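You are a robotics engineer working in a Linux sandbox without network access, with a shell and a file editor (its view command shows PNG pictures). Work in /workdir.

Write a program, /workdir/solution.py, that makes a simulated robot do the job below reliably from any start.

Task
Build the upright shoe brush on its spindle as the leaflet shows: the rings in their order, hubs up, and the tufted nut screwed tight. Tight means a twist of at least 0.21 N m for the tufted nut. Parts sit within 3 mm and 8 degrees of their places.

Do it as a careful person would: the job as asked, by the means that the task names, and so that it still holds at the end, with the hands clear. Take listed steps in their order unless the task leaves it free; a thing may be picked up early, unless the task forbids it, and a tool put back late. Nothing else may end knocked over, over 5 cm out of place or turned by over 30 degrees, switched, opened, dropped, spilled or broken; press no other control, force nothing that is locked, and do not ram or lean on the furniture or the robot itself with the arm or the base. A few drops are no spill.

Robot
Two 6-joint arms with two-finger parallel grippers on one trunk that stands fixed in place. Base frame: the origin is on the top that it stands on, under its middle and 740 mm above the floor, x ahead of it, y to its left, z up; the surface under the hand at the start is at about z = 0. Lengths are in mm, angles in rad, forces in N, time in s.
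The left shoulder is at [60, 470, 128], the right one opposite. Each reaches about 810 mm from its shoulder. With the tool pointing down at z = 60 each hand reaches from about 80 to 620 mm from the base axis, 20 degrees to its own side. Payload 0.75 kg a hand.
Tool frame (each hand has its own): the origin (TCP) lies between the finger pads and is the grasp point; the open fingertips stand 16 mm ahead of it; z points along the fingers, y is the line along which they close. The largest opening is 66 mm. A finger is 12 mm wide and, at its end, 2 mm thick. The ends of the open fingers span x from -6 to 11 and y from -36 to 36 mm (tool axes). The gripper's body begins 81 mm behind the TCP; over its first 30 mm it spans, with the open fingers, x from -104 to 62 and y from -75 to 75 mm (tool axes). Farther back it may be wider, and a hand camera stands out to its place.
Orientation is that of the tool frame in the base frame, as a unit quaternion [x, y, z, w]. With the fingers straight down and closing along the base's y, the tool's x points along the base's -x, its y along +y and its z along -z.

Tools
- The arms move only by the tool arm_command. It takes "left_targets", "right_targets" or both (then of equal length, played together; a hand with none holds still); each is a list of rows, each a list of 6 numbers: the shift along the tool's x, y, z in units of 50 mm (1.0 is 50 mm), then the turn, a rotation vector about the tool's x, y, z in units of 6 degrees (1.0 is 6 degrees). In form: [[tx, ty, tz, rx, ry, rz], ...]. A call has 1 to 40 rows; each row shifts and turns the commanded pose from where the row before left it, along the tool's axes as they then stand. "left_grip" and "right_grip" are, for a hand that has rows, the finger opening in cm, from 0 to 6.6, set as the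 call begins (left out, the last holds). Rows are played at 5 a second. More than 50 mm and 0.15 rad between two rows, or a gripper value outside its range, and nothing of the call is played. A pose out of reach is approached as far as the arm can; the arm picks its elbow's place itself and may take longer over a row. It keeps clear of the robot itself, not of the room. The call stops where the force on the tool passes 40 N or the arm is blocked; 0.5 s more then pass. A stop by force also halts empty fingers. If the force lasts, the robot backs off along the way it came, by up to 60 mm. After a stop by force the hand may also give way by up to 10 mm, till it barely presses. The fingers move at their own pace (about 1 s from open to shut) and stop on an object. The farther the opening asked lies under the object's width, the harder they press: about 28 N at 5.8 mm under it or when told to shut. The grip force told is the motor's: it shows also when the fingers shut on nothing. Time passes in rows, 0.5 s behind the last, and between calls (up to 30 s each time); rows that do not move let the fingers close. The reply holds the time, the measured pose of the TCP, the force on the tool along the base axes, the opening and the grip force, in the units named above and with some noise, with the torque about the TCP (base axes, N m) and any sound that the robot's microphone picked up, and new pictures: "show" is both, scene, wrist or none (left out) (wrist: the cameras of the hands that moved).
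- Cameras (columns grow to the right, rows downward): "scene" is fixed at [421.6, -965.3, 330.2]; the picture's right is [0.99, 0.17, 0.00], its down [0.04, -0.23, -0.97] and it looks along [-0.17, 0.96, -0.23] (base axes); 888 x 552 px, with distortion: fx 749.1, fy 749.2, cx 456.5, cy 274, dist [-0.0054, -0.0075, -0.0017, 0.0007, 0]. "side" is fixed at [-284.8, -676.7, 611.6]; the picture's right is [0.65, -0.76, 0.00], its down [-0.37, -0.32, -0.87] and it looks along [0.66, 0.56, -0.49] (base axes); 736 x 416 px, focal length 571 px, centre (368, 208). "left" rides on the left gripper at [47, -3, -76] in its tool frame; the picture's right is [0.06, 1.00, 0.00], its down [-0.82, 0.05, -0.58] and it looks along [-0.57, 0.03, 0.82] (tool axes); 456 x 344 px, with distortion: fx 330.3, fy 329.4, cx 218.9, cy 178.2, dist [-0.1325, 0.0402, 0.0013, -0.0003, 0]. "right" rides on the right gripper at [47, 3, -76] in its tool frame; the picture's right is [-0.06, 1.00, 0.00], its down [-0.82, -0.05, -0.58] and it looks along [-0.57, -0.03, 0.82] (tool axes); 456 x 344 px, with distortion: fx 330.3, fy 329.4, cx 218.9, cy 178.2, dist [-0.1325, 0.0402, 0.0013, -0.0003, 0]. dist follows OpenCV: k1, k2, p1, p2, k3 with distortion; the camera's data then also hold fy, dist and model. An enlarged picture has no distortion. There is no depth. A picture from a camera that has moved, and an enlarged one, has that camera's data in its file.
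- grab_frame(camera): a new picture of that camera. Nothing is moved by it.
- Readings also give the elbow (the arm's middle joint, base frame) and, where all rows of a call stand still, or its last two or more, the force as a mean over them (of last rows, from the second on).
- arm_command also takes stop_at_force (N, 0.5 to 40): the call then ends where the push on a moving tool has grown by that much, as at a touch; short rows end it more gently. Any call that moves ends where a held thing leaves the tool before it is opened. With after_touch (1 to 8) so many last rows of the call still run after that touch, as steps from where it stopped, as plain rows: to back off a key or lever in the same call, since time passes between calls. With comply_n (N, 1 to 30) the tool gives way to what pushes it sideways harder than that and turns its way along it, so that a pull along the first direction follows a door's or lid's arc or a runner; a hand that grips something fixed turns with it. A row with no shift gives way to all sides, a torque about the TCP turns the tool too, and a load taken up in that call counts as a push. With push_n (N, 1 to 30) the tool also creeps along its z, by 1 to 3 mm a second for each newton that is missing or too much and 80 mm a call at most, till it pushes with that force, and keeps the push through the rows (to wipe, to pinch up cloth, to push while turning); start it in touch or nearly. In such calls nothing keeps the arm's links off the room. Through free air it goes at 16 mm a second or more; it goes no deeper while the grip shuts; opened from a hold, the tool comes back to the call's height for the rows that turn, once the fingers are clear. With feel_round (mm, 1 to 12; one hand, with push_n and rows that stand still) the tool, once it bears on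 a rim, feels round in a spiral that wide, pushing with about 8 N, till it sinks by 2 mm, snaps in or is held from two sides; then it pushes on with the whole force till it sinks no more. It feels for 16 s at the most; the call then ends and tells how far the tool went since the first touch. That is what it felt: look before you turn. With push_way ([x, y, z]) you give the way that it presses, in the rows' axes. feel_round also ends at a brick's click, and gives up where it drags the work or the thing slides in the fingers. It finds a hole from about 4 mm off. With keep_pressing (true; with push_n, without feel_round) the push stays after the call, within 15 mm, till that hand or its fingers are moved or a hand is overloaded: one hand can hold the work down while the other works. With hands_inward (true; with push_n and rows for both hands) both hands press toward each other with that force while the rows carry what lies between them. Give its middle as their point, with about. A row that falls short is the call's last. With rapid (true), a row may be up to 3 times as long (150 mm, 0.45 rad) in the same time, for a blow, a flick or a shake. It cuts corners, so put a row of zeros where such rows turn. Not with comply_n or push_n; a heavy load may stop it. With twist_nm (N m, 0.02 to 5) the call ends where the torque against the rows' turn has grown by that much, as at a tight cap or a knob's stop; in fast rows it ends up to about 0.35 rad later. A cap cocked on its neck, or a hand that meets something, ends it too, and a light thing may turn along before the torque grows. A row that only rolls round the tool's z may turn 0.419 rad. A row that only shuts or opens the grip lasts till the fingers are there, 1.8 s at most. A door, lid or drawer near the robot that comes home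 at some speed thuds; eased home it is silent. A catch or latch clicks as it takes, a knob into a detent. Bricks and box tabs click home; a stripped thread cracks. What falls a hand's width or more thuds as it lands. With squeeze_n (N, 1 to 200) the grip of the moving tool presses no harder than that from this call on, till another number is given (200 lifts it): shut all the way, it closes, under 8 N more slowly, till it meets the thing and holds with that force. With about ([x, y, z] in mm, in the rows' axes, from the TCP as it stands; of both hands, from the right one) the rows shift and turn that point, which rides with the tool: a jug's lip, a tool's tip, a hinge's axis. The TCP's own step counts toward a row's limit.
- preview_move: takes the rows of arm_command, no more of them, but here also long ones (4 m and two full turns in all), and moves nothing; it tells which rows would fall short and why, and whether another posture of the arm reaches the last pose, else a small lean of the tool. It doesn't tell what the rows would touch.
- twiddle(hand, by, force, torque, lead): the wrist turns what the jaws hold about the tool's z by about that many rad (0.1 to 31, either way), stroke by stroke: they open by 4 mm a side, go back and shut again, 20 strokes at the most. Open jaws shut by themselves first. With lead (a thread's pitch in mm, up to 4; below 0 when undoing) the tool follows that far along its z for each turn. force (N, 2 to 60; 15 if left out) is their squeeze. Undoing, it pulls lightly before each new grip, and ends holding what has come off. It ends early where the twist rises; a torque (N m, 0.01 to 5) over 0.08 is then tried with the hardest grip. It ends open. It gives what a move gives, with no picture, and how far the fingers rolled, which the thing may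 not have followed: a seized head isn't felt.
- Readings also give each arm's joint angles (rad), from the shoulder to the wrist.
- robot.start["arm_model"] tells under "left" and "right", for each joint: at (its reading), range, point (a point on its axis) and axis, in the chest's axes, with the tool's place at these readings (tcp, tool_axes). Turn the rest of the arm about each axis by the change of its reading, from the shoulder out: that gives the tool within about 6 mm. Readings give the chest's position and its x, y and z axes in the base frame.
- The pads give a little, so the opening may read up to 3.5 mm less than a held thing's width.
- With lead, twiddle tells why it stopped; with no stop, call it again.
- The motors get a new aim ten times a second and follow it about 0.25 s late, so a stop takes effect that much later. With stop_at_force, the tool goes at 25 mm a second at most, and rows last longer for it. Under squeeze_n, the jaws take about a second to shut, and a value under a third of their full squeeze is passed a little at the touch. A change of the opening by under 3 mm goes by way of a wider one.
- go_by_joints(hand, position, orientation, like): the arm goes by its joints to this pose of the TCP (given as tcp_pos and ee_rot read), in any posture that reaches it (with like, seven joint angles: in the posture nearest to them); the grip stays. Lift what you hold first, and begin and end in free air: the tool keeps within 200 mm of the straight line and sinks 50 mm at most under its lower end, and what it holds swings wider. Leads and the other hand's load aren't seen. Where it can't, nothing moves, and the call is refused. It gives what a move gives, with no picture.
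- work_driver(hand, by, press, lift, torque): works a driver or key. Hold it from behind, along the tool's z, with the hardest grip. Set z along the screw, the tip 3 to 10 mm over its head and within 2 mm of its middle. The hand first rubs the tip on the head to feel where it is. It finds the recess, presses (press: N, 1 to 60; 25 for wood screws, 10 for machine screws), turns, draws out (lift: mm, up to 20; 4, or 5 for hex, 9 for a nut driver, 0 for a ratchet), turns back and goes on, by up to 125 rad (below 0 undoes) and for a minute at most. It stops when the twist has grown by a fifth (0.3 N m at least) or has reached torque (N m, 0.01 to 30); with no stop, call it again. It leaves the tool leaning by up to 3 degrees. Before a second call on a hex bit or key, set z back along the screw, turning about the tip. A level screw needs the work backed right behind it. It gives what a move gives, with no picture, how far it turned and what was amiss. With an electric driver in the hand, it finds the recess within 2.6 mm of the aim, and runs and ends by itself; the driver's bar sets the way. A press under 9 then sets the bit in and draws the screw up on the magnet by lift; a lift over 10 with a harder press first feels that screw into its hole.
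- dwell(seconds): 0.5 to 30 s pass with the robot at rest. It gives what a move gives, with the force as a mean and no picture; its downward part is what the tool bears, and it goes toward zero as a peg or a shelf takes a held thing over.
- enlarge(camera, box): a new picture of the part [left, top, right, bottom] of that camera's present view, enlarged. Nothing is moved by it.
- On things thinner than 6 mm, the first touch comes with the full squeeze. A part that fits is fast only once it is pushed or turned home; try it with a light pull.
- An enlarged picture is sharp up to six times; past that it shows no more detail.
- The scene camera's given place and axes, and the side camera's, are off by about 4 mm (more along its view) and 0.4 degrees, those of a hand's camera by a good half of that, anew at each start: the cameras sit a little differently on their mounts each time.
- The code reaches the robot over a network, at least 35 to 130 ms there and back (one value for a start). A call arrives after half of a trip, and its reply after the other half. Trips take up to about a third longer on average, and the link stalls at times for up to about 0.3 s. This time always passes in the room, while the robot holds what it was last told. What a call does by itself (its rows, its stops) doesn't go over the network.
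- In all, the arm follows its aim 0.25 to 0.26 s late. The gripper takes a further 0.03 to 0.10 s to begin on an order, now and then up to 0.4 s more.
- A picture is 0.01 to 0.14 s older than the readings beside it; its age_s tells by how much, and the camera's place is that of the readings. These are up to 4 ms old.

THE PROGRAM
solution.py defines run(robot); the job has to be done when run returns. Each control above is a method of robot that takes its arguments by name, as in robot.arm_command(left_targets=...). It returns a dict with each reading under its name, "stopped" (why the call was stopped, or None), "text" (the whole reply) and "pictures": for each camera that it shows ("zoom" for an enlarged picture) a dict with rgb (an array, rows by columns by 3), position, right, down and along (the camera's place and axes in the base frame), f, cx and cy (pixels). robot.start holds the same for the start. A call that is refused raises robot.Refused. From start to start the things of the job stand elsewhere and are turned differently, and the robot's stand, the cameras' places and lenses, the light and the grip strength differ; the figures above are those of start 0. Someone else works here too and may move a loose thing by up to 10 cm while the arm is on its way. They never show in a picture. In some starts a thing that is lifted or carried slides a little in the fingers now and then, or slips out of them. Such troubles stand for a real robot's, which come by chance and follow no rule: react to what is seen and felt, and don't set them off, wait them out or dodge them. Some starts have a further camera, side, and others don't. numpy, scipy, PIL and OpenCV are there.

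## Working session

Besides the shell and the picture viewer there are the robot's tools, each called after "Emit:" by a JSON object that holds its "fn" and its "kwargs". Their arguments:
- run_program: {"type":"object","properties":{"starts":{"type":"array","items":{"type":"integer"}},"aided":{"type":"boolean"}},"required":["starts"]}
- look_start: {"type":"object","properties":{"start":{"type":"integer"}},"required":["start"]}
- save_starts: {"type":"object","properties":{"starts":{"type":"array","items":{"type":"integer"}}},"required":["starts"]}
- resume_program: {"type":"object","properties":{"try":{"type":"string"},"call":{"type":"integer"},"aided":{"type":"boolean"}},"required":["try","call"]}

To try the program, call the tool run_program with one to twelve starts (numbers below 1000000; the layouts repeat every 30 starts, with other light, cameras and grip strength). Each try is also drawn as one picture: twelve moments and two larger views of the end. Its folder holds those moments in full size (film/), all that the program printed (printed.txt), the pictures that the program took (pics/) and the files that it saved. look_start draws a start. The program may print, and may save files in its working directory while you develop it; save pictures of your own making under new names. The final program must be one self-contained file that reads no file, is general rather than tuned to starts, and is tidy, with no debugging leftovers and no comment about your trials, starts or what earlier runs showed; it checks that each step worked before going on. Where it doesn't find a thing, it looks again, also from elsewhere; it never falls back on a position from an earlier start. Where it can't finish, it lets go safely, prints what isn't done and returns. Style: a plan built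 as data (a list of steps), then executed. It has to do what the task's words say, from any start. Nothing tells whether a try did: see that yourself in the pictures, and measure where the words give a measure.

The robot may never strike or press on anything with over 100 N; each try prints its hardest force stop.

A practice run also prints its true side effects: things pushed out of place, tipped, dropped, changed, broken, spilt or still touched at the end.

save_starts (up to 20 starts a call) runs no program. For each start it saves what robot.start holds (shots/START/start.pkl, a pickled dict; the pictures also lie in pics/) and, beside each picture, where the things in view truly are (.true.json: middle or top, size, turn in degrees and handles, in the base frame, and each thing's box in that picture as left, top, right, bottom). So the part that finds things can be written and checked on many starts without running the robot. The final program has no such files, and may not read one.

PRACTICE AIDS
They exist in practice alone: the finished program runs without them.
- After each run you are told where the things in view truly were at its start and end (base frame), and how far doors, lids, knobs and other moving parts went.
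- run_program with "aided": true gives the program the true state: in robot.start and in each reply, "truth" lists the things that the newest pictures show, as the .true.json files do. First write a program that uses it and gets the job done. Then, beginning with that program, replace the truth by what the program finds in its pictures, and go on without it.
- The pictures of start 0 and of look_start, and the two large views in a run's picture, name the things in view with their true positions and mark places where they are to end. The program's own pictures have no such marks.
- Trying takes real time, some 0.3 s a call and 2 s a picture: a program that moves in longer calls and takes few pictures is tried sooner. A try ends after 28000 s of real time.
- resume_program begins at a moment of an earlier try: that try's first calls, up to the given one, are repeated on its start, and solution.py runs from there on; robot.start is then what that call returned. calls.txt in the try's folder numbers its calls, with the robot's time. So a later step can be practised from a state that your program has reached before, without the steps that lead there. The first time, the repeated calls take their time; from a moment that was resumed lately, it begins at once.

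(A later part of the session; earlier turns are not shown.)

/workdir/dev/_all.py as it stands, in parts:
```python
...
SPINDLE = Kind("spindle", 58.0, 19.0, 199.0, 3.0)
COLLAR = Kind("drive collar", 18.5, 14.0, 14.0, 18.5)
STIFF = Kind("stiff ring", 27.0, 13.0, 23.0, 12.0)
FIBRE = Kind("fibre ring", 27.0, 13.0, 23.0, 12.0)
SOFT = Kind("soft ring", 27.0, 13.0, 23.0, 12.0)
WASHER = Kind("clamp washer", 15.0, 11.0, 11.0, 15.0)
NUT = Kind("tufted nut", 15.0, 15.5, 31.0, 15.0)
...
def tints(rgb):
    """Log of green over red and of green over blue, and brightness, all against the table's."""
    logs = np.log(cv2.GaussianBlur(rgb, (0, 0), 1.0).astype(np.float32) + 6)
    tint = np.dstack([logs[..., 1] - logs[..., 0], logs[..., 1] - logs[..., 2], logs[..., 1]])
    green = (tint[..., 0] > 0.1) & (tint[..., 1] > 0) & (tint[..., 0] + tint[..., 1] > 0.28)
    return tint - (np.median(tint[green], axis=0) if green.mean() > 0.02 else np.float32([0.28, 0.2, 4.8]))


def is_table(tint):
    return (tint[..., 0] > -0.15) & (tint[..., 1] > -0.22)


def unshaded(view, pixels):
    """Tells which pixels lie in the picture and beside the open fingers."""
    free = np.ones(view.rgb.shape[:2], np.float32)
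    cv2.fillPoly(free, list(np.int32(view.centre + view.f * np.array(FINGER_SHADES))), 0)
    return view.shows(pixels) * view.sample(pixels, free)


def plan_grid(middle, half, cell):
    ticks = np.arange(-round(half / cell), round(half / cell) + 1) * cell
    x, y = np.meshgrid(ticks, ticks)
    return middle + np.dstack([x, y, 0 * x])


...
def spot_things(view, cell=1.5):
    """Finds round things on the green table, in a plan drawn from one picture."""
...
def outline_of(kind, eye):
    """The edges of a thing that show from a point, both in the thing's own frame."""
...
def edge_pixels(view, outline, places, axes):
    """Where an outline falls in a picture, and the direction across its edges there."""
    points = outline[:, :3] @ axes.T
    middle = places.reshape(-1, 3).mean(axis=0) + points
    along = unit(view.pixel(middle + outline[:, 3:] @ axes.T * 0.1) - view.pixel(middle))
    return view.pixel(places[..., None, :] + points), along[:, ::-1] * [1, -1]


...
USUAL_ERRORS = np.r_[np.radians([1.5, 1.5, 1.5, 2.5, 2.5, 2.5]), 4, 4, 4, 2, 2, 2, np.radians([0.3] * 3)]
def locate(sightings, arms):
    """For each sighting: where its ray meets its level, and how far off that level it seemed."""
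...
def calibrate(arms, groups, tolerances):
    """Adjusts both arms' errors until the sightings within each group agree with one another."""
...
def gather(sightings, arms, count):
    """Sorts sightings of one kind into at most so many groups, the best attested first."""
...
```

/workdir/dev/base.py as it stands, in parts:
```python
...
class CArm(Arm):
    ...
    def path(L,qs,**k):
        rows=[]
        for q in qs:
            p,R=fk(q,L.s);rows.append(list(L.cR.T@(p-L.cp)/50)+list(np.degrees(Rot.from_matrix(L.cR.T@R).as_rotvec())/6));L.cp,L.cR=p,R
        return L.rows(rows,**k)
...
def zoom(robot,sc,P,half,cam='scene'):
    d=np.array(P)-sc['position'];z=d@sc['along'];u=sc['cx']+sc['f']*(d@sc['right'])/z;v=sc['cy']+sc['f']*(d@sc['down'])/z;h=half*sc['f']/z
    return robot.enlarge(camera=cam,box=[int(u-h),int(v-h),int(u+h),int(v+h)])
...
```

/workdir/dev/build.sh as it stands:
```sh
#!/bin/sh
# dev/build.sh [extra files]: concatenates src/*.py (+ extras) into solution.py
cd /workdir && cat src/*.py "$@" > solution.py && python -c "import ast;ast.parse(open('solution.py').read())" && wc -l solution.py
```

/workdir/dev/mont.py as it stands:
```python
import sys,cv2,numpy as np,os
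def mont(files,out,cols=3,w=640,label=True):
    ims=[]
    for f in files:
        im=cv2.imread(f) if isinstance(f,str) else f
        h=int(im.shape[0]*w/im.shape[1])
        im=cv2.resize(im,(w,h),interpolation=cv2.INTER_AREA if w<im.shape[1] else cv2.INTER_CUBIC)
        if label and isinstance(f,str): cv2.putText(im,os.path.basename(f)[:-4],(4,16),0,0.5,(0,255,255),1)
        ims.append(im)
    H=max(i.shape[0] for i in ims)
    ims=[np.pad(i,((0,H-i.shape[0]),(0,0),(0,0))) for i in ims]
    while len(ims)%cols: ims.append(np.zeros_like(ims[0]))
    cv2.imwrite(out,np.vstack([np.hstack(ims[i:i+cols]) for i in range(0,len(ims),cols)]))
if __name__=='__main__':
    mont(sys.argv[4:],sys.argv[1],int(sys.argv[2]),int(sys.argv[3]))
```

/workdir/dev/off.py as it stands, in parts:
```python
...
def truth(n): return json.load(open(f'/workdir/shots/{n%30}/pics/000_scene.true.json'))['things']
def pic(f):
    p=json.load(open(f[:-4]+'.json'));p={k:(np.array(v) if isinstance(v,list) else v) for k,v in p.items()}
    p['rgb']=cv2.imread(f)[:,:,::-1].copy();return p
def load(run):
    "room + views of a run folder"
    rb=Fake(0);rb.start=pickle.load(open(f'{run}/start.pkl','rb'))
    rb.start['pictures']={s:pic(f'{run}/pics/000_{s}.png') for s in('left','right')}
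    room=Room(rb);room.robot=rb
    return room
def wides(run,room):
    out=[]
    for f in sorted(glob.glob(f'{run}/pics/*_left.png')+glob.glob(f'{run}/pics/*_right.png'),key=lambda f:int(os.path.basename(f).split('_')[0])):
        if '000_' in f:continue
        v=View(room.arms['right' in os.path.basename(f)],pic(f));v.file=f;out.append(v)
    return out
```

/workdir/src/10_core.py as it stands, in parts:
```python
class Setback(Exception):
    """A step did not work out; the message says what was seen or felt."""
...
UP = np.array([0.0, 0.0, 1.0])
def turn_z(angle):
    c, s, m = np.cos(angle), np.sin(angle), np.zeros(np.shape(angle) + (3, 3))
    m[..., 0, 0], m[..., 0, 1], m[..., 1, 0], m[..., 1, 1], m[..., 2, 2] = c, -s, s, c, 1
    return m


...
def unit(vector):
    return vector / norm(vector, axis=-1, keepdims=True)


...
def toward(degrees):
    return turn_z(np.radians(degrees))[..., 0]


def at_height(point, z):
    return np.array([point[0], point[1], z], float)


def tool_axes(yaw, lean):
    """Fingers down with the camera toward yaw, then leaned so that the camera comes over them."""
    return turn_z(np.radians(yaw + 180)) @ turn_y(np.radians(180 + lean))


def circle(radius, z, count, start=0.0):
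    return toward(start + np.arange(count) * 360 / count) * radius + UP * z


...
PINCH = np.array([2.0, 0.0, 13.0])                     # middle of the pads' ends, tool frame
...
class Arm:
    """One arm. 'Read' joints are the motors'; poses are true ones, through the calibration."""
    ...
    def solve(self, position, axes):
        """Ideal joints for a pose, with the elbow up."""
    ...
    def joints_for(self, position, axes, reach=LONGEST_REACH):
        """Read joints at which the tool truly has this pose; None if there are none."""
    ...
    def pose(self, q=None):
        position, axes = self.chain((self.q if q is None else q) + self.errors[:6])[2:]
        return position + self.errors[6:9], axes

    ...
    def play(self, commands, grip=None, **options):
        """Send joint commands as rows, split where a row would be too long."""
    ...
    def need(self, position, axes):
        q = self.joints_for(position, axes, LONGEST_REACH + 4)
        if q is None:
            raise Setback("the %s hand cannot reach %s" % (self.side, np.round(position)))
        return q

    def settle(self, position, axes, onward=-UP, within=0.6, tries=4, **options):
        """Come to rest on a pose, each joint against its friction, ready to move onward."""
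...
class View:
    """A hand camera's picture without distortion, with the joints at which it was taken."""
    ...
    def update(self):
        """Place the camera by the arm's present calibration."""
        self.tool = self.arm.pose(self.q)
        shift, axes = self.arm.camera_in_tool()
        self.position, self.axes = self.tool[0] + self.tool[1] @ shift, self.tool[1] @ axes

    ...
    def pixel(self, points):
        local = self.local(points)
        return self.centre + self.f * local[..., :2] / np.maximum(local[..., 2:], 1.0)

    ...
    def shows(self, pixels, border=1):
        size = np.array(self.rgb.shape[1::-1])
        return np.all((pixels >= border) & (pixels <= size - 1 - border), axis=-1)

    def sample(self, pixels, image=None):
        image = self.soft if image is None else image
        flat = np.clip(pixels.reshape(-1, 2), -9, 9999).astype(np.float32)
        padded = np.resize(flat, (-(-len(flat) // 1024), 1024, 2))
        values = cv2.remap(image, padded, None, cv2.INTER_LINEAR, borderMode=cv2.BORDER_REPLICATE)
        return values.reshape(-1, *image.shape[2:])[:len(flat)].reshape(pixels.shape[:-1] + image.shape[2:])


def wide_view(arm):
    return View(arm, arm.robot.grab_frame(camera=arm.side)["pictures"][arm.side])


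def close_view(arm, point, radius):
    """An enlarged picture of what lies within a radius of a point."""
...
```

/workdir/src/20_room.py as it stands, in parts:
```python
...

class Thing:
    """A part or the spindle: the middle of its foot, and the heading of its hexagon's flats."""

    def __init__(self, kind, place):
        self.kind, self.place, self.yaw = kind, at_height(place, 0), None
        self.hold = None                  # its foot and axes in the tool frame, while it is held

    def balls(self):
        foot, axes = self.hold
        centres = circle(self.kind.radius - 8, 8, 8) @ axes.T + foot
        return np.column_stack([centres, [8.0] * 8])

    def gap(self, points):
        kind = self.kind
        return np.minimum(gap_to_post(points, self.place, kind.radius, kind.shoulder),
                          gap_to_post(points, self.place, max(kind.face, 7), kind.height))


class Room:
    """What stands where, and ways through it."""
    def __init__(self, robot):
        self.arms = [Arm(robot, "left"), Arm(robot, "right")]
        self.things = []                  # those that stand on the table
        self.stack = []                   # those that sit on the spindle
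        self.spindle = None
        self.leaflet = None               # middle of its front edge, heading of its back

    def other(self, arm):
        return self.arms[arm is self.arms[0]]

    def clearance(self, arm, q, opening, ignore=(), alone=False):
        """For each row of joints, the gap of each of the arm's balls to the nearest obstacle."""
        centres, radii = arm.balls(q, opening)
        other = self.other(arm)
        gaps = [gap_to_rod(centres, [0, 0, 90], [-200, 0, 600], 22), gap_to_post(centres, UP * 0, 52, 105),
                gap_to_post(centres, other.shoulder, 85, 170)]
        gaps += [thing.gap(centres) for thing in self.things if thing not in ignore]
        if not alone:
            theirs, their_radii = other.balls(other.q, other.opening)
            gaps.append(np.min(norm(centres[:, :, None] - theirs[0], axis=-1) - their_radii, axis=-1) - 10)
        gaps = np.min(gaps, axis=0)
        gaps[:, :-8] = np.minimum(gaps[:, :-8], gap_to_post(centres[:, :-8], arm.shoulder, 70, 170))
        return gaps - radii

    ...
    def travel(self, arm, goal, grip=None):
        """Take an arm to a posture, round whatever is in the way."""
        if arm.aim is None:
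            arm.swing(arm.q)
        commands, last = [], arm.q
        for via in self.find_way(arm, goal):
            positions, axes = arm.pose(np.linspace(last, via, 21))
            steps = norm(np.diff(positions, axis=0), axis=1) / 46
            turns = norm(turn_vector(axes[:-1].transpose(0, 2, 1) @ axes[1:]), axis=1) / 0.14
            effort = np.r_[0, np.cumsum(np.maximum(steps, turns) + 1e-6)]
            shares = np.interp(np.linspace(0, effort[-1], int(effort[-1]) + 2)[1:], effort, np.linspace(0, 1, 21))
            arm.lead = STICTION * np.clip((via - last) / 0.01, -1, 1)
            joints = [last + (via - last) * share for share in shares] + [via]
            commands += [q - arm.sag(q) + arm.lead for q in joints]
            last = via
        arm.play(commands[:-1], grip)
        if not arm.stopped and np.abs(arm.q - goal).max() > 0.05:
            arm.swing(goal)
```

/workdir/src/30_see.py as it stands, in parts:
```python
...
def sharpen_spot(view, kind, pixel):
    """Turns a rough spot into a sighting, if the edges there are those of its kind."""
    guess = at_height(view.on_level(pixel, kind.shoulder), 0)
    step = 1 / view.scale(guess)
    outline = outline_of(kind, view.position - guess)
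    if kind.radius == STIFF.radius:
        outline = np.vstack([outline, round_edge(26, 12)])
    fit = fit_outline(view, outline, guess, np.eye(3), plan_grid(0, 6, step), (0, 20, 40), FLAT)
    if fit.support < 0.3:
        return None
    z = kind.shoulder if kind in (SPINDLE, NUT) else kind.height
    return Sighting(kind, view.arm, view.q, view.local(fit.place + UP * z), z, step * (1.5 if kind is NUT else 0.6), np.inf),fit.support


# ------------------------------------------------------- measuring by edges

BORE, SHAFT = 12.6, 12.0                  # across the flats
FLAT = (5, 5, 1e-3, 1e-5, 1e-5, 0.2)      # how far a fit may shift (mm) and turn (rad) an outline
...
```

```bash
cd /workdir/dev; cat >> off.py <<'E'
K=[SPINDLE,COLLAR,STIFF,FIBRE,STIFF,SOFT,FIBRE,SOFT,WASHER,NUT]
from scipy.optimize import least_squares
def truecal(room,S_,C):
    "calibrate with known xy for each sighting"
    for arm in room.arms:
        own=[i for i,s in enumerate(S_) if s.arm is arm];ss=[S_[i] for i in own];w=1/np.hypot([s.doubt for s in ss],.3);h=1/np.array([s.height_doubt for s in ss])
        def f(e):
            arm.errors=e*USUAL_ERRORS;L=locate(ss,[arm]);return np.r_[((L[:,:2]-C[own])*w[:,None]).ravel(),L[:,2]*h,e*.7]
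        f(least_squares(f,arm.errors/USUAL_ERRORS,loss='soft_l1').x)
def draw(view,outline,place,axes,img=None,k=1,col=(0,255,255)):
    if img is None: img=cv2.resize(view.rgb[:,:,::-1],None,fx=k,fy=k,interpolation=cv2.INTER_CUBIC)
    for p in (edge_pixels(view,outline,place,axes)[0]+.5)*k-.5: cv2.circle(img,(int(round(p[0]*16)),int(round(p[1]*16))),12,col,-1,cv2.LINE_AA,4)
    return img
E
cat > t_cal2.py <<'E'
from off import *
res={k:[] for k in K};bad=[]
for run in sorted(glob.glob('../runs/019_*')):
    n=int(run.split('start')[1]);T=truth(n);room=load(run)
    C=np.array([t['centre'][:2] for t in T[:10]])
    SS=[(*s,v) for v in wides(run,room) for s in spot_things(v)];S_=[s[0] for s in SS]
    kinds=list(dict.fromkeys(K))
    calibrate(room.arms,[[s for s in S_ if s.kind is k] for k in kinds],[60,50,40,30,20,12,8,4,2,1,0])
    P=locate(S_,room.arms)[:,:2];i=norm(P[:,None]-C,axis=-1).argmin(1)
    truecal(room,S_,C[i]);L=locate(S_,room.arms);e=L[:,:2]-C[i]
    for j,(s,sup,v) in enumerate(SS):
        v.update();d=C[i[j]]-v.position[:2];res[s.kind].append((e[j]@unit(d),norm(d)/v.position[2],norm(e[j])))
        if norm(e[j])>2.5:
            pl=at_height(L[j],0);im=draw(v,outline_of(s.kind,v.position-pl),pl,np.eye(3),k=3);c=v.pixel(pl+UP*10)*3
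            bad.append(cv2.getRectSubPix(im,(300,300) if s.kind is SPINDLE else (180,180),tuple(c)))
    for a in room.arms:print(n,np.degrees(a.errors[:6]),a.errors[6:12].round(1),np.degrees(a.errors[12:]),(a.pose()[0]-a.read_pose[0]).round(1))
for k in res:r=np.array(res[k]);print(k.name,'radial/tan',np.median(r[:,0]/r[:,1]).round(2),np.percentile(r[:,2],[50,80,95,100]))
mont(bad[:32],'../view/a.png',8,180)
E
python t_cal2.py
```

```text
0 [-0.82 -2.79  1.08  4.31 -3.58  1.6 ] [-8.5  7.1 -2.8 -9.4 -3.4 -0.1] [-0.53  1.32  0.02] [-11.6  -1.4  16.8]
0 [ 1.06 -0.87  0.85 -3.47 -0.73 -3.88] [ 1.4  2.8 -1.6 -0.8  0.9 -0.1] [-0.31 -0.01 -0.06] [ 4.1 -2.  -0.3]
1 [ 0.17 -0.48 -0.13 -0.89  1.74 -0.58] [ 4.  -0.2 -4.6 -0.4 -0.7  0.8] [0.04 0.18 0.02] [ 1.4  6.  -0.1]
1 [ 1.2   0.09  0.17 -2.83  0.37  0.55] [ 3.3  1.3 -0.2  1.7  0.2  0.4] [0.15 0.07 0.01] [ 3.1 -0.1 -1.6]
11 [ 1.69  0.41 -1.21 -4.87  0.73  2.19] [-2.1 -4.8  3.3  2.2  0.5 -0.3] [-0.25  0.09 -0.04] [ 3.1 -3.6  7.4]
11 [-0.48  0.39 -0.19  2.42 -0.31  1.06] [-0.7 -3.  -1.9  0.7 -0.9  0.7] [-0.1  -0.37  0.03] [-2.7  1.3 -4.1]
13 [ 0.1   0.16 -0.79 -0.52  3.29 -6.46] [ 6.  -1.7 -0.1  1.5 -1.9  0.3] [0.06 0.52 0.07] [1.  6.  3.4]
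13 [-0.71 -0.05 -0.52  3.01  2.58  0.27] [ 6.1 -3.8  0.3  2.4 -1.8  0.6] [-0.15 -0.56  0.04] [-0.5 -9.6  3.8]
19 [ 0.78 -0.12 -0.87 -3.51  0.59 -1.31] [-3.5 -2.2 -0.1  0.9  0.1  0.2] [-0.11 -0.37  0.02] [-0.3  1.   5.3]
19 [-0.43  0.12 -0.21  2.61 -0.66 -5.52] [-1.4 -2.6  2.5  0.6  3.9 -0.3] [ 0.1  -0.26 -0.09] [-4.   3.7  3. ]
21 [-0.61  0.52 -0.78  2.75 -0.59 -2.56] [-6.   0.7  0.3 -1.3  0.9 -0.4] [-0.23 -0.09  0.02] [-6.7 -3.6 -0.8]
21 [ 1.51 -0.14  0.26 -4.33  0.15 -0.03] [-0.3  2.9  4.4  0.1 -2.7 -0.9] [-1.08 -0.13  0.03] [ 2.5 -3.4  4.3]
25 [ 0.06  0.52 -0.21 -0.06 -2.62 -1.27] [-7.8  1.1 -0.5 -2.9 -0.4 -0.4] [ 0.14 -0.04  0.03] [-0.9 -7.4 -2.9]
25 [ 0.28  0.11  0.07  0.01 -0.27 -0.92] [-1.7  1.7  2.6  3.7 -1.3  0.1] [-0.53 -0.44  0.01] [-2.7  3.7  1.4]
27 [ 0.16  0.11  0.02  0.59  0.28 -0.26] [ 2.5  1.3 -2.7 -0.1  0.3  0.7] [ 0.24 -0.06 -0.  ] [-0.8  0.  -3.7]
27 [ 0.52  0.72 -0.44 -1.2   1.57  2.62] [ 4.9 -1.5  1.7  0.6 -0.3 -0.2] [-0.07 -0.09  0.04] [ 4.2 -3.9 -0.1]
3 [ 1.15 -0.12 -0.06 -3.91  2.91 -3.14] [ 9.7 -1.4 -0.3 -0.3  1.4 -0. ] [-0.03  0.18  0.01] [7.4 9.9 1.7]
3 [-0.47 -0.91  0.48  1.86  2.03  0.08] [ 7.7 -1.6 -2.   0.6 -3.5  1.2] [-0.98 -0.38  0.04] [ 0.9 -8.3  4.2]
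5 [ 0.39  0.08 -0.53 -2.01  2.71  3.43] [ 7.6 -1.2 -4.4 -0.4 -0.3  0.9] [-0.18  0.01 -0.03] [ 4.7  7.  -1.7]
5 [ 0.46 -0.85  0.26 -1.45  1.49 -1.94] [ 6.5  0.8 -0.2 -1.3 -1.  -0.1] [-0.04 -0.21 -0.01] [ 3.5 -6.5  5.8]
7 [ 0.6  -0.24  0.09 -2.34  0.61 -2.12] [ 0.3 -1.3  0.1 -1.8 -0.3 -0.3] [-0.74  0.56  0.03] [0.7 3.4 1.6]
7 [-0.63  0.08 -0.04  2.73  0.03  1.83] [-0.5 -2.   1.1  1.   0.6  0.1] [ 0.07 -0.22  0.01] [-3.6  0.5  0.8]
8 [ 0.98  0.79 -0.86 -3.36  1.37  1.97] [ 2.4 -2.8  4.9  2.5  1.6 -0.3] [-0.12  0.18 -0.05] [5.4 0.4 4. ]
8 [ 0.13 -0.28 -0.32 -0.46 -0.12  2.25] [-1.9 -0.1  2.4 -2.1  2.  -1. ] [-0.13  0.05 -0.  ] [-0.8  0.2  6. ]
spindle radial/tan -2.38 [ 1.6   5.78 10.45 18.18]
drive collar radial/tan 0.31 [0.59 0.95 1.4  1.67]
stiff ring radial/tan 0.63 [0.49 0.89 1.72 4.38]
fibre ring radial/tan -0.47 [0.56 0.97 1.81 2.92]
soft ring radial/tan 0.05 [0.44 0.93 2.62 6.93]
clamp washer radial/tan 0.08 [0.45 0.77 1.06 1.39]
tufted nut radial/tan 1.32 [1.1  2.38 4.68 5.55]
```

View /workdir/view/a.png

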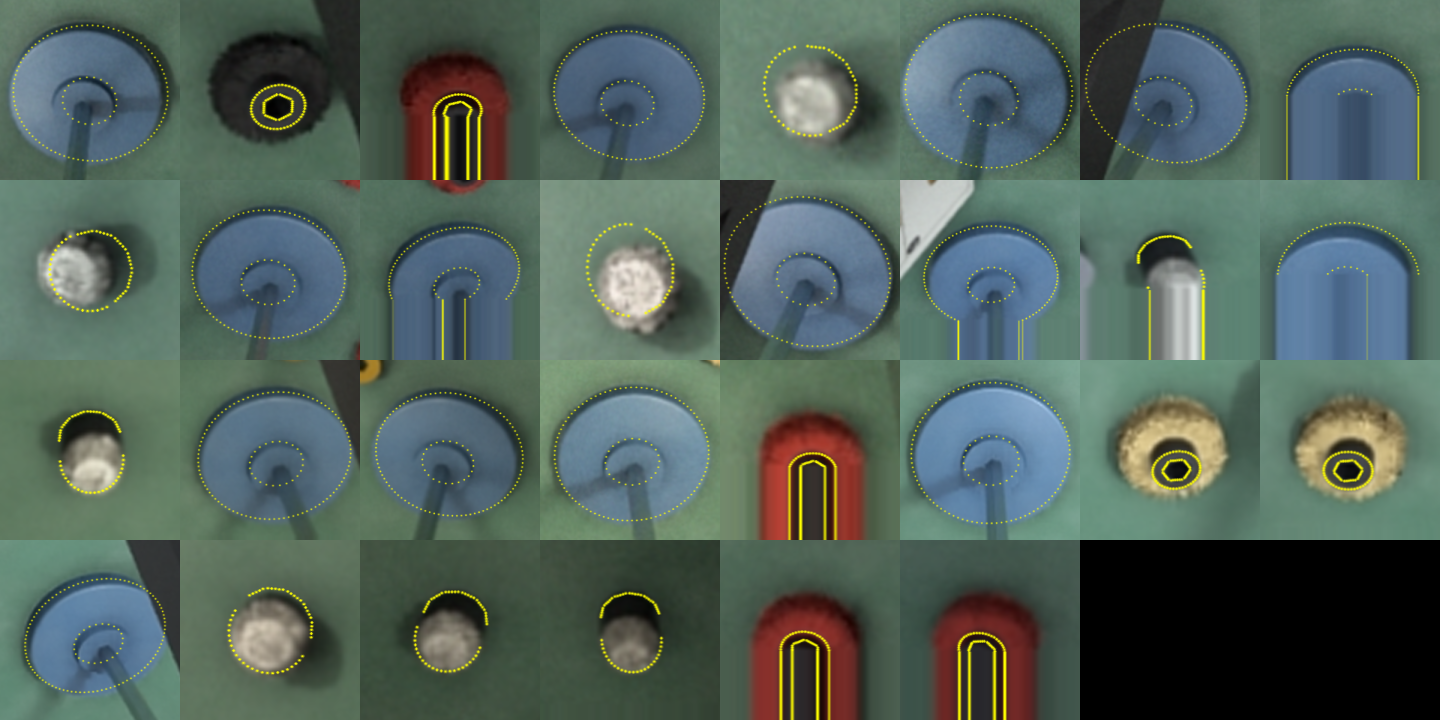

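```bash
cd /workdir/dev; cat > t_mos.py <<'E'
from off import *
out=[]
for run in sorted(glob.glob('../runs/019_*')):
    n=int(run.split('start')[1]);T=truth(n);room=load(run)
    V=wides(run,room);S_=[s[0] for v in V for s in spot_things(v) if s[0].kind not in(SPINDLE,NUT)]
    calibrate(room.arms,[[s for s in S_ if s.kind is k] for k in set(K)],[60,50,40,30,20,12,8,4,2,1,0])
    pickle.dump([a.errors for a in room.arms],open(run+'/err.pkl','wb'))
    plan=plan_grid(np.array([250,0,0.]),650,4);g=np.zeros(plan.shape[:2]);sn=g.copy()
    for v in V:
        v.update();px=v.pixel(plan);seen=unshaded(v,px)>.99;t=is_table(v.sample(px,tints(v.rgb)));g+=seen&t;sn+=seen
    im=np.zeros(g.shape+(3,),np.uint8);im[sn>0]=(200,200,200);im[g>0]=(0,120,0);im[g>1]=(0,200,0)
    L=T[10];a=toward(L['yaw']);b=toward(L['yaw']+90);c=np.array(L['centre'])
    P=np.array([c+a*210*i+b*96*j for i,j in[(1,1),(1,-1),(-1,-1),(-1,1)]]);cv2.polylines(im,[np.int32((P[:,:2]-plan[0,0,:2])/4)],True,(0,0,255))
    im=im[::-1,40:].copy();cv2.putText(im,str(n),(5,20),0,.7,(0,255,255));out.append(im)
mont(out,'../view/a.png',6,out[0].shape[1])
E
python t_mos.py
```

```text
(no output)
```

View /workdir/view/a.png

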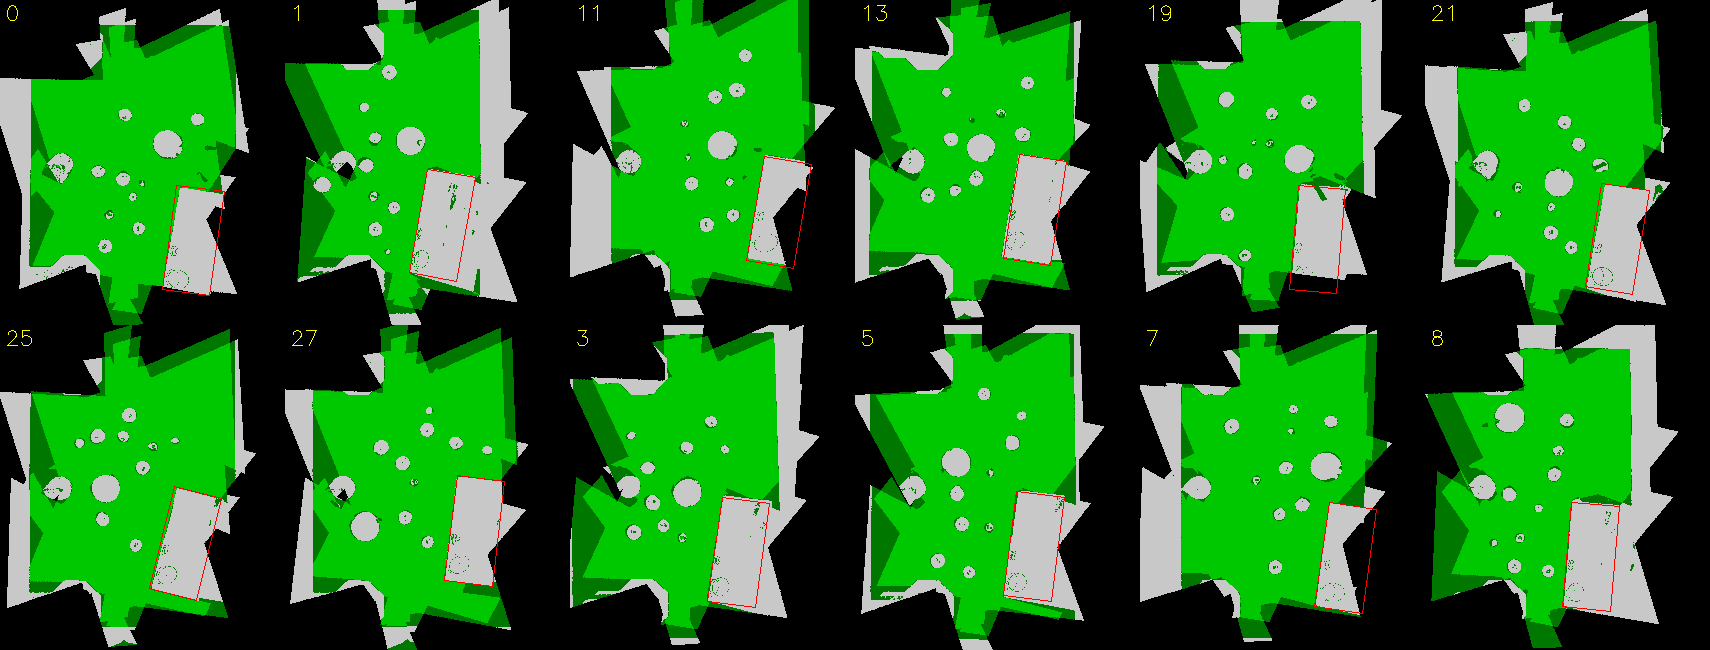

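```bash
cd /workdir && python - <<'E'
s=open('src/20_room.py').read()
s=s.replace('''        self.leaflet = None               # middle of its front edge, heading of its back
''','''        self.leaflet = None               # its front left corner, and the heading of its back
        self.walls = np.array([np.inf, np.inf])   # ahead and to the left
        self.records = []                 # groups of sightings, each of one thing at one place
''')
s=s.replace('''        if not alone:
''','''        gaps.append(np.min(self.walls - centres[..., :2], axis=-1))
        if self.leaflet:
            back, left, z = np.moveaxis((centres - self.leaflet[0]) @ turn_z(np.radians(self.leaflet[1])), -1, 0)
            face = z * np.sin(LEAFLET_LEAN) - back * np.cos(LEAFLET_LEAN)
            gaps.append(np.max([left, -left - LEAFLET_WIDTH, face, z - LEAFLET_HEIGHT], axis=0))
        if not alone:
''')
s=s.replace('''

class Thing:''','''LEAFLET_WIDTH, LEAFLET_HEIGHT, LEAFLET_LEAN = 420.0, 265.0, np.radians(33)


class Thing:''')
s=s.replace('''        self.hold = None ''','''        self.sightings = []
        self.hold = None ''')
s=s.replace("arm.play(commands[:-1], grip)","arm.play(commands, grip)")
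open('src/20_room.py','w').write(s)
s=open('src/30_see.py').read()
s=s.replace("step * (1.5 if kind is NUT else 0.6), np.inf),fit.support","step * (3 if kind in (SPINDLE, NUT) else 0.6), np.inf)")
s=s.replace("    if fit.support < 0.3:\n","    if fit.support < 0.3 or not view.shows(view.pixel(fit.place + UP * kind.shoulder), 14):\n")
s=s.replace('''

# ------------------------------------------------------- measuring by edges''','''

def map_table(room, views, cell=4.0):
    """Finds the walls and the leaflet from where the table's green ends."""
    plan = plan_grid(np.array([250.0, 0, 0]), 700, cell)
    green = np.zeros(plan.shape[:2], bool)
    for view in views:
        view.update()
        pixels = view.pixel(plan)
        green |= (unshaded(view, pixels) > 0.99) & is_table(view.sample(pixels, tints(view.rgb)))
    room.walls = np.array([plan[0, green.sum(axis=0) > 20, 0].max(), plan[green.sum(axis=1) > 20, 0, 1].max()])
    tries = []
    for angle in range(-25, 16):
        back, left, _ = np.moveaxis(plan_grid(0, 380, cell) @ turn_z(np.radians(angle)), -1, 0)
        inside = (back > 0) & (back < 150) & (left < 0) & (left > -350)
        border = (back > -30) & (back < 150) & (left < 30) & (left > -350) & ~inside
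        score = cv2.filter2D(np.float32(green), -1, border / border.sum() - inside / inside.sum())
        score[(plan[..., 0] > room.walls[0] - 120) | (np.abs(plan[..., 1]) > 400)] = 0
        tries.append((score.max(), angle, plan.reshape(-1, 3)[score.argmax()]))
    score, angle, corner = max(tries)
    if score < 0.7:
        raise Setback("the leaflet was not found")
    room.leaflet = corner, angle


# ------------------------------------------------------- measuring by edges''')
open('src/30_see.py','w').write(s)
E
cat > dev/x_close.py <<'E'

import pickle,time
LOG=[];PICS=[]
SURVEY={'left':[(320,300,20),(200,300,20),(280,220,140),(240,100,180),(280,340,180),(240,380,180)],
        'right':[(320,-300,-20),(200,-260,0),(320,-180,-60),(360,-380,-100),(200,-380,-160),(40,-180,-140)]}
_send=Arm.send
def send(self,rows,grip=None,**k):
    r=_send(self,rows,grip,**k)
    LOG.append(dict(side=self.side,t=r['time_s'],n=len(rows),cmd=self.solve(*self.aim) if self.aim else None,q=self.q,tag=TAG[0],stopped=r['stopped']))
    return r
Arm.send=send;TAG=['']
def run(robot):
  try:
    room=Room(robot);views=[]
    for arm in room.arms:
        arm.play([arm.q+np.array([0,-.3,0,0,.15,0])*s for s in (.33,.66,1)]);arm.aim=None
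    def park(arm): room.travel(arm,arm.need(np.array([240,-arm.sign*400,320.]),tool_axes(180,15)))
    for arm in room.arms:
        x,y,yaw=SURVEY[arm.side][0]
        room.travel(arm,arm.need(np.array([x,y,320.]),tool_axes(yaw,15)))
    for arm in room.arms:
        for x,y,yaw in SURVEY[arm.side]:
            room.travel(arm,arm.need(np.array([x,y,320.]),tool_axes(yaw,15)));views.append(wide_view(arm))
    park(room.arms[1])
    S_=[s for v in views for s in spot_things(v)]
    KK={SPINDLE:1,COLLAR:1,STIFF:2,FIBRE:2,SOFT:2,WASHER:1,NUT:1}
    calibrate(room.arms,[[s for s in S_ if s.kind is k] for k in KK],[60,50,40,30,20,12,8,4,2,1,0])
    for k,n in KK.items():
        for g in gather([s for s in S_ if s.kind is k],room.arms,n):
            t=Thing(k,np.median(locate(g,room.arms),axis=0));room.things.append(t)
    map_table(room,views);print(len(room.things),room.leaflet,room.walls)
    def best(arm,t,P,lean,back=0):
        out=[]
        for yaw in range(0,360,20):
            R=tool_axes(yaw,lean);q=arm.joints_for(P-R@PINCH-toward(yaw)*back,R,590)
            if q is None:continue
            c=room.clearance(arm,q,66).min()
            if c>12:out.append((np.abs(q-arm.q).max()*.3+abs(q[3])-min(c,40)/20,yaw,q,P-R@PINCH-toward(yaw)*back,R))
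        return min(out) if out else None
    for arm in room.arms:
        for t in room.things:
            mine=norm(t.place-arm.shoulder)<norm(t.place-room.other(arm).shoulder)
            if t.kind is SPINDLE: jobs=[(300,28,70,100,62),(225,28,0,190,14),(275,0,0,195,25)] if mine else [(300,28,70,100,62)]
            elif not mine: continue
            elif t.kind is NUT: jobs=[(60,0,0,12,28)]
            else: jobs=[(t.kind.height+40,28,0,t.kind.height,30)]
            for z,lean,back,zl,rad in jobs:
                b=best(arm,t,t.place+UP*z,lean,back)
                if not b:print('none',arm.side,t.kind.name,z);continue
                TAG[0]='travel'
                try: room.travel(arm,b[2])
                except Setback as e: print(e,t.kind.name);continue
                TAG[0]='settle';LOG.append(dict(tag='goal',q=b[2],side=arm.side));arm.settle(b[3],b[4])
                close_view(arm,t.place+UP*zl,rad);PICS.append((arm.side,t.kind.name,t.place,z))
        TAG[0]='travel';park(arm)
  finally:
    pickle.dump({k:v for k,v in robot.start.items() if k!='pictures'},open('start.pkl','wb'));pickle.dump((LOG,PICS),open('log.pkl','wb'))
E
dev/build.sh dev/x_close.py; cd dev; python - <<'E'
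from off import *
import time
for run in sorted(glob.glob('../runs/019_*')):
    n=int(run.split('start')[1]);T=truth(n);room=load(run)
    for a,e in zip(room.arms,pickle.load(open(run+'/err.pkl','rb'))):a.errors=e
    V=wides(run,room);t=time.time();map_table(room,V);L=T[10];c=np.array(L['centre'])-toward(L['yaw'])*210-toward(L['yaw']+90)*96
    print(n,(room.leaflet[0]-c)[:2],room.leaflet[1]-L['yaw']-90,room.walls,round(time.time()-t,1))
E
```

```text
774 solution.py
0 [12.84 -7.32] -3.0 [702. 548.] 0.4
1 [-2.92  1.52] 0.0 [542. 608.] 0.4
11 [2.08 6.52] 0.0 [738. 660.] 0.4
13 [-6.03  1.57] 0.0 [634. 660.] 0.4
19 [7.33 4.43] -1.0 [654. 564.] 0.4
21 [ 8.97 -3.43] -1.0 [706. 564.] 0.5
25 [ 8.34 -4.99] -1.0 [698. 628.] 0.4
27 [-5.31 -0.13] 0.0 [686. 640.] 0.4
3 [2.84 8.68] -1.0 [594. 616.] 0.4
5 [5.69 6.87] -1.0 [642. 616.] 0.4
7 [-5.16 -2.32] 1.0 [706. 612.] 0.4
8 [0.33 5.43] 0.0 [586. 556.] 0.4
```

Emit:
{"fn": "run_program", "kwargs": {"starts": [2,3,6,7,10,12,19,27], "aided": true}}

```text
start 2: the program ran to its end; ended at 127 s after 84 calls; force stops 0; side effects: none; picture: runs/020_start2/film.png
truly, at the start (base frame, mm): brush spindle middle [241.0, -3.0, 100.0], turned -144.0 degrees; drive collar middle [217.0, -337.0, 7.0], turned -12.0 degrees; stiff brush ring middle [6.0, -128.0, 12.0], turned 34.0 degrees; fibre brush ring middle [403.0, 68.0, 12.0], turned -119.0 degrees; stiff brush ring middle [251.0, 174.0, 12.0], turned 101.0 degrees; soft brush ring middle [108.0, -112.0, 12.0], turned 14.0 degrees; fibre brush ring middle [296.0, -214.0, 12.0], turned -157.0 degrees; soft brush ring middle [150.0, 328.0, 12.0], turned -144.0 degrees; clamp washer middle [332.0, 248.0, 6.0], turned -155.0 degrees; tufted nut middle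 [413.0, 209.0, 16.0], turned -101.0 degrees; leaflet middle [492.0, -249.0, 133.0], turned -101.0 degrees
truly, at the end (base frame, mm): brush spindle middle [241.0, -3.0, 100.0], turned -144.0 degrees; drive collar middle [217.0, -337.0, 7.0], turned -12.0 degrees; stiff brush ring middle [6.0, -128.0, 12.0], turned 34.0 degrees; fibre brush ring middle [403.0, 68.0, 12.0], turned -119.0 degrees; stiff brush ring middle [251.0, 174.0, 12.0], turned 101.0 degrees; soft brush ring middle [158.0, -87.0, 12.0], turned 17.0 degrees; fibre brush ring middle [296.0, -214.0, 12.0], turned -157.0 degrees; soft brush ring middle [150.0, 328.0, 12.0], turned -144.0 degrees; clamp washer middle [332.0, 248.0, 6.0], turned -155.0 degrees; tufted nut middle [413.0, 209.0, 16.0], turned -101.0 degrees; leaflet middle [492.0, -249.0, 133.0], turned -101.0 degrees
10 (array([446., -24.,   0.]), -13) [650. 604.]
none right spindle 275

start 3: the program ran to its end; ended at 140 s after 102 calls; force stops 0; side effects: none; picture: runs/020_start3/film.png
truly, at the start (base frame, mm): brush spindle middle [233.0, -27.0, 100.0], turned -85.0 degrees; drive collar middle [215.0, -207.0, 7.0], turned -3.0 degrees; stiff brush ring middle [140.0, -160.0, 12.0], turned -90.0 degrees; fibre brush ring middle [230.0, 152.0, 12.0], turned 178.0 degrees; stiff brush ring middle [329.0, 253.0, 12.0], turned -100.0 degrees; soft brush ring middle [24.0, -187.0, 12.0], turned 69.0 degrees; fibre brush ring middle [77.0, 74.0, 12.0], turned -99.0 degrees; soft brush ring middle [98.0, -70.0, 12.0], turned -88.0 degrees; clamp washer middle [380.0, 145.0, 6.0], turned 90.0 degrees; tufted nut middle [22.0, 212.0, 16.0], turned 102.0 degrees; leaflet middle [437.0, -258.0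, 133.0], turned -98.0 degrees
truly, at the end (base frame, mm): brush spindle middle [233.0, -27.0, 100.0], turned -85.0 degrees; drive collar middle [215.0, -207.0, 7.0], turned -3.0 degrees; stiff brush ring middle [140.0, -160.0, 12.0], turned -90.0 degrees; fibre brush ring middle [302.0, 106.0, 12.0], turned 177.0 degrees; stiff brush ring middle [329.0, 253.0, 12.0], turned -100.0 degrees; soft brush ring middle [24.0, -187.0, 12.0], turned 69.0 degrees; fibre brush ring middle [77.0, 74.0, 12.0], turned -99.0 degrees; soft brush ring middle [98.0, -70.0, 12.0], turned -88.0 degrees; clamp washer middle [380.0, 145.0, 6.0], turned 90.0 degrees; tufted nut middle [22.0, 212.0, 16.0], turned 102.0 degrees; leaflet middle [437.0, -258.0, 133.0], turned -98.0 degrees
10 (array([366., -36.,   0.]), -9) [590. 608.]
none right spindle 275

start 6: the program ran to its end; ended at 134 s after 93 calls; force stops 0; side effects: none; picture: runs/020_start6/film.png
truly, at the start (base frame, mm): brush spindle middle [364.0, 2.0, 100.0], turned -86.0 degrees; drive collar middle [260.0, -171.0, 7.0], turned -35.0 degrees; stiff brush ring middle [335.0, -114.0, 12.0], turned -178.0 degrees; fibre brush ring middle [357.0, 199.0, 12.0], turned 167.0 degrees; stiff brush ring middle [580.0, 193.0, 12.0], turned -127.0 degrees; soft brush ring middle [514.0, 34.0, 12.0], turned 105.0 degrees; fibre brush ring middle [334.0, -262.0, 12.0], turned 0.0 degrees; soft brush ring middle [404.0, 369.0, 12.0], turned -142.0 degrees; clamp washer middle [264.0, 127.0, 6.0], turned -55.0 degrees; tufted nut middle [232.0, -2.0, 16.0], turned 166.0 degrees; leaflet middle [581.0, -259.0, 133.0], turned -101.0 degrees
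truly, at the end (base frame, mm): brush spindle middle [364.0, 2.0, 100.0], turned -86.0 degrees; drive collar middle [260.0, -171.0, 7.0], turned -35.0 degrees; stiff brush ring middle [335.0, -114.0, 12.0], turned -178.0 degrees; fibre brush ring middle [357.0, 199.0, 12.0], turned 167.0 degrees; stiff brush ring middle [580.0, 193.0, 12.0], turned -127.0 degrees; soft brush ring middle [514.0, 34.0, 12.0], turned 105.0 degrees; fibre brush ring middle [334.0, -262.0, 12.0], turned 0.0 degrees; soft brush ring middle [404.0, 369.0, 12.0], turned -142.0 degrees; clamp washer middle [264.0, 127.0, 6.0], turned -55.0 degrees; tufted nut middle [232.0, -2.0, 16.0], turned 166.0 degrees; leaflet middle [581.0, -259.0, 133.0], turned -101.0 degrees
9 (array([530., -36.,   0.]), -11) [694. 608.]
none left spindle 275

start 7: the program ran to its end; ended at 136 s after 91 calls; force stops 0; side effects: none; picture: runs/020_start7/film.png
truly, at the start (base frame, mm): brush spindle middle [499.0, 84.0, 100.0], turned -42.0 degrees; drive collar middle [228.0, 22.0, 7.0], turned -63.0 degrees; stiff brush ring middle [318.0, -113.0, 12.0], turned -30.0 degrees; fibre brush ring middle [132.0, 246.0, 12.0], turned -51.0 degrees; stiff brush ring middle [517.0, 263.0, 12.0], turned 94.0 degrees; soft brush ring middle [410.0, -71.0, 12.0], turned -106.0 degrees; fibre brush ring middle [302.0, -323.0, 12.0], turned -112.0 degrees; soft brush ring middle [344.0, 78.0, 12.0], turned 109.0 degrees; clamp washer middle [373.0, 311.0, 6.0], turned 132.0 degrees; tufted nut middle [365.0, 223.0, 16.0], turned 80.0 degrees; leaflet middle [585.0, -279.0, 133.0], turned -98.0 degrees
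truly, at the end (base frame, mm): brush spindle middle [499.0, 84.0, 100.0], turned -42.0 degrees; drive collar middle [188.0, 53.0, 7.0], turned -64.0 degrees; stiff brush ring middle [318.0, -113.0, 12.0], turned -30.0 degrees; fibre brush ring middle [132.0, 246.0, 12.0], turned -51.0 degrees; stiff brush ring middle [517.0, 263.0, 12.0], turned 94.0 degrees; soft brush ring middle [410.0, -71.0, 12.0], turned -106.0 degrees; fibre brush ring middle [302.0, -323.0, 12.0], turned -112.0 degrees; soft brush ring middle [344.0, 78.0, 12.0], turned 109.0 degrees; clamp washer middle [373.0, 311.0, 6.0], turned 132.0 degrees; tufted nut middle [365.0, 223.0, 16.0], turned 80.0 degrees; leaflet middle [585.0, -279.0, 133.0], turned -98.0 degrees
10 (array([518., -52.,   0.]), -7) [706. 612.]
none left spindle 275
none right spindle 300

start 10: the program ran to its end; ended at 134 s after 96 calls; force stops 0; side effects: none; picture: runs/020_start10/film.png
truly, at the start (base frame, mm): brush spindle middle [453.0, 98.0, 100.0], turned -92.0 degrees; drive collar middle [247.0, -67.0, 7.0], turned 168.0 degrees; stiff brush ring middle [375.0, -311.0, 12.0], turned -65.0 degrees; fibre brush ring middle [451.0, 260.0, 12.0], turned 117.0 degrees; stiff brush ring middle [369.0, 284.0, 12.0], turned 93.0 degrees; soft brush ring middle [258.0, 154.0, 12.0], turned 22.0 degrees; fibre brush ring middle [111.0, -189.0, 12.0], turned -156.0 degrees; soft brush ring middle [283.0, 56.0, 12.0], turned 143.0 degrees; clamp washer middle [471.0, -42.0, 6.0], turned 162.0 degrees; tufted nut middle [266.0, 268.0, 16.0], turned 146.0 degrees; leaflet middle [550.0, -328.0, 133.0], turned -88.0 degrees
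truly, at the end (base frame, mm): brush spindle middle [453.0, 98.0, 100.0], turned -92.0 degrees; drive collar middle [247.0, -67.0, 7.0], turned 168.0 degrees; stiff brush ring middle [375.0, -311.0, 12.0], turned -65.0 degrees; fibre brush ring middle [451.0, 260.0, 12.0], turned 117.0 degrees; stiff brush ring middle [369.0, 284.0, 12.0], turned 93.0 degrees; soft brush ring middle [258.0, 154.0, 12.0], turned 22.0 degrees; fibre brush ring middle [111.0, -189.0, 12.0], turned -156.0 degrees; soft brush ring middle [283.0, 56.0, 12.0], turned 143.0 degrees; clamp washer middle [471.0, -42.0, 6.0], turned 162.0 degrees; tufted nut middle [266.0, 268.0, 16.0], turned 146.0 degrees; leaflet middle [550.0, -328.0, 133.0], turned -88.0 degrees
10 (array([450., -92.,   0.]), 2) [726. 612.]
none left spindle 275
none right spindle 300

start 12: the program ran to its end; ended at 129 s after 91 calls; force stops 0; side effects: none; picture: runs/020_start12/film.png
truly, at the start (base frame, mm): brush spindle middle [377.0, -73.0, 100.0], turned 163.0 degrees; drive collar middle [336.0, -314.0, 7.0], turned -40.0 degrees; stiff brush ring middle [366.0, -227.0, 12.0], turned -152.0 degrees; fibre brush ring middle [317.0, 239.0, 12.0], turned 148.0 degrees; stiff brush ring middle [461.0, 172.0, 12.0], turned -47.0 degrees; soft brush ring middle [261.0, -263.0, 12.0], turned -6.0 degrees; fibre brush ring middle [199.0, -87.0, 12.0], turned -54.0 degrees; soft brush ring middle [166.0, 47.0, 12.0], turned 115.0 degrees; clamp washer middle [448.0, 85.0, 6.0], turned -29.0 degrees; tufted nut middle [264.0, 39.0, 16.0], turned -73.0 degrees; leaflet middle [598.0, -248.0, 133.0], turned -100.0 degrees
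truly, at the end (base frame, mm): brush spindle middle [377.0, -73.0, 100.0], turned 163.0 degrees; drive collar middle [336.0, -314.0, 7.0], turned -40.0 degrees; stiff brush ring middle [366.0, -227.0, 12.0], turned -152.0 degrees; fibre brush ring middle [317.0, 239.0, 12.0], turned 148.0 degrees; stiff brush ring middle [461.0, 172.0, 12.0], turned -47.0 degrees; soft brush ring middle [261.0, -263.0, 12.0], turned -6.0 degrees; fibre brush ring middle [199.0, -87.0, 12.0], turned -54.0 degrees; soft brush ring middle [166.0, 47.0, 12.0], turned 115.0 degrees; clamp washer middle [448.0, 85.0, 6.0], turned -29.0 degrees; tufted nut middle [264.0, 39.0, 16.0], turned -73.0 degrees; leaflet middle [598.0, -248.0, 133.0], turned -100.0 degrees
10 (array([534., -28.,   0.]), -9) [690. 608.]
none left spindle 300
none right spindle 275

start 19: the program ran to its end; ended at 124 s after 86 calls; force stops 0; side effects: none; picture: runs/020_start19/film.png
truly, at the start (base frame, mm): brush spindle middle [390.0, 9.0, 100.0], turned -164.0 degrees; drive collar middle [274.0, 62.0, 7.0], turned -84.0 degrees; stiff brush ring middle [179.0, -374.0, 12.0], turned -33.0 degrees; fibre brush ring middle [429.0, 236.0, 12.0], turned 77.0 degrees; stiff brush ring middle [284.0, 188.0, 12.0], turned -70.0 degrees; soft brush ring middle [180.0, -42.0, 12.0], turned -58.0 degrees; fibre brush ring middle [107.0, -212.0, 12.0], turned -95.0 degrees; soft brush ring middle [105.0, 248.0, 12.0], turned 136.0 degrees; clamp washer middle [90.0, 3.0, 6.0], turned 141.0 degrees; tufted nut middle [212.0, 68.0, 16.0], turned -151.0 degrees; leaflet middle [472.0, -306.0, 133.0], turned -95.0 degrees
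truly, at the end (base frame, mm): brush spindle middle [390.0, 9.0, 100.0], turned -164.0 degrees; drive collar middle [274.0, 62.0, 7.0], turned -84.0 degrees; stiff brush ring middle [179.0, -374.0, 12.0], turned -33.0 degrees; fibre brush ring middle [429.0, 236.0, 12.0], turned 77.0 degrees; stiff brush ring middle [284.0, 188.0, 12.0], turned -70.0 degrees; soft brush ring middle [180.0, -42.0, 12.0], turned -58.0 degrees; fibre brush ring middle [107.0, -212.0, 12.0], turned -95.0 degrees; soft brush ring middle [105.0, 248.0, 12.0], turned 136.0 degrees; clamp washer middle [90.0, 3.0, 6.0], turned 141.0 degrees; tufted nut middle [212.0, 68.0, 16.0], turned -151.0 degrees; leaflet middle [472.0, -306.0, 133.0], turned -95.0 degrees
10 (array([398., -92.,   0.]), -5) [650. 560.]
none left spindle 275

start 27: the program ran to its end; ended at 118 s after 90 calls; force stops 0; side effects: none; picture: runs/020_start27/film.png
truly, at the start (base frame, mm): brush spindle middle [87.0, -157.0, 100.0], turned -17.0 degrees; drive collar middle [280.0, 18.0, 7.0], turned -75.0 degrees; stiff brush ring middle [335.0, -218.0, 12.0], turned -178.0 degrees; fibre brush ring middle [331.0, 232.0, 12.0], turned 74.0 degrees; stiff brush ring middle [443.0, 181.0, 12.0], turned -49.0 degrees; soft brush ring middle [235.0, 98.0, 12.0], turned 4.0 degrees; fibre brush ring middle [245.0, -119.0, 12.0], turned -1.0 degrees; soft brush ring middle [151.0, 162.0, 12.0], turned 36.0 degrees; clamp washer middle [566.0, 154.0, 6.0], turned 106.0 degrees; tufted nut middle [338.0, 309.0, 16.0], turned -159.0 degrees; leaflet middle [521.0, -172.0, 133.0], turned -97.0 degrees
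truly, at the end (base frame, mm): brush spindle middle [87.0, -157.0, 100.0], turned -17.0 degrees; drive collar middle [280.0, 18.0, 7.0], turned -75.0 degrees; stiff brush ring middle [335.0, -218.0, 12.0], turned -178.0 degrees; fibre brush ring middle [331.0, 232.0, 12.0], turned 74.0 degrees; stiff brush ring middle [443.0, 181.0, 12.0], turned -49.0 degrees; soft brush ring middle [235.0, 98.0, 12.0], turned 4.0 degrees; fibre brush ring middle [245.0, -119.0, 12.0], turned -1.0 degrees; soft brush ring middle [151.0, 162.0, 12.0], turned 36.0 degrees; clamp washer middle [566.0, 154.0, 6.0], turned 106.0 degrees; tufted nut middle [338.0, 309.0, 16.0], turned -159.0 degrees; leaflet middle [521.0, -172.0, 133.0], turned -97.0 degrees
10 (array([446.,  48.,   0.]), -7) [682. 640.]
```

```bash
cd /workdir/dev; cat >> off.py <<'E'
def zooms(run,room):
    LOG,PICS=pickle.load(open(run+'/log.pkl','rb'));out=[]
    for f,(side,name,place,z) in zip(sorted(glob.glob(run+'/pics/*zoom.png'),key=lambda f:int(os.path.basename(f).split('_')[0])),PICS):
        v=View(room.arms[side=='right'],pic(f));v.file,v.name,v.guess,v.z=f,name,place,z;out.append(v)
    return out
def cal(run):
    room=load(run)
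    if not os.path.exists(run+'/err.pkl'):
        S_=[s for v in wides(run,room)[:12] for s in spot_things(v)]
        calibrate(room.arms,[[s for s in S_ if s.kind is k] for k in set(K)],[60,50,40,30,20,12,8,4,2,1,0]);pickle.dump([a.errors for a in room.arms],open(run+'/err.pkl','wb'))
    for a,e in zip(room.arms,pickle.load(open(run+'/err.pkl','rb'))):a.errors=e
    return room
E
python - <<'E'
from off import *
A=[];B=[]
for run in sorted(glob.glob('../runs/020_*')):
    room=cal(run);Z=zooms(run,room)
    A+=[v.file for v in Z if v.name=='spindle' and v.z==300][:1];B+=[v.file for v in Z if v.name=='spindle' and v.z==225]
mont(A+B,'../view/a.png',4,420)
E
```

```text
(no output)
```

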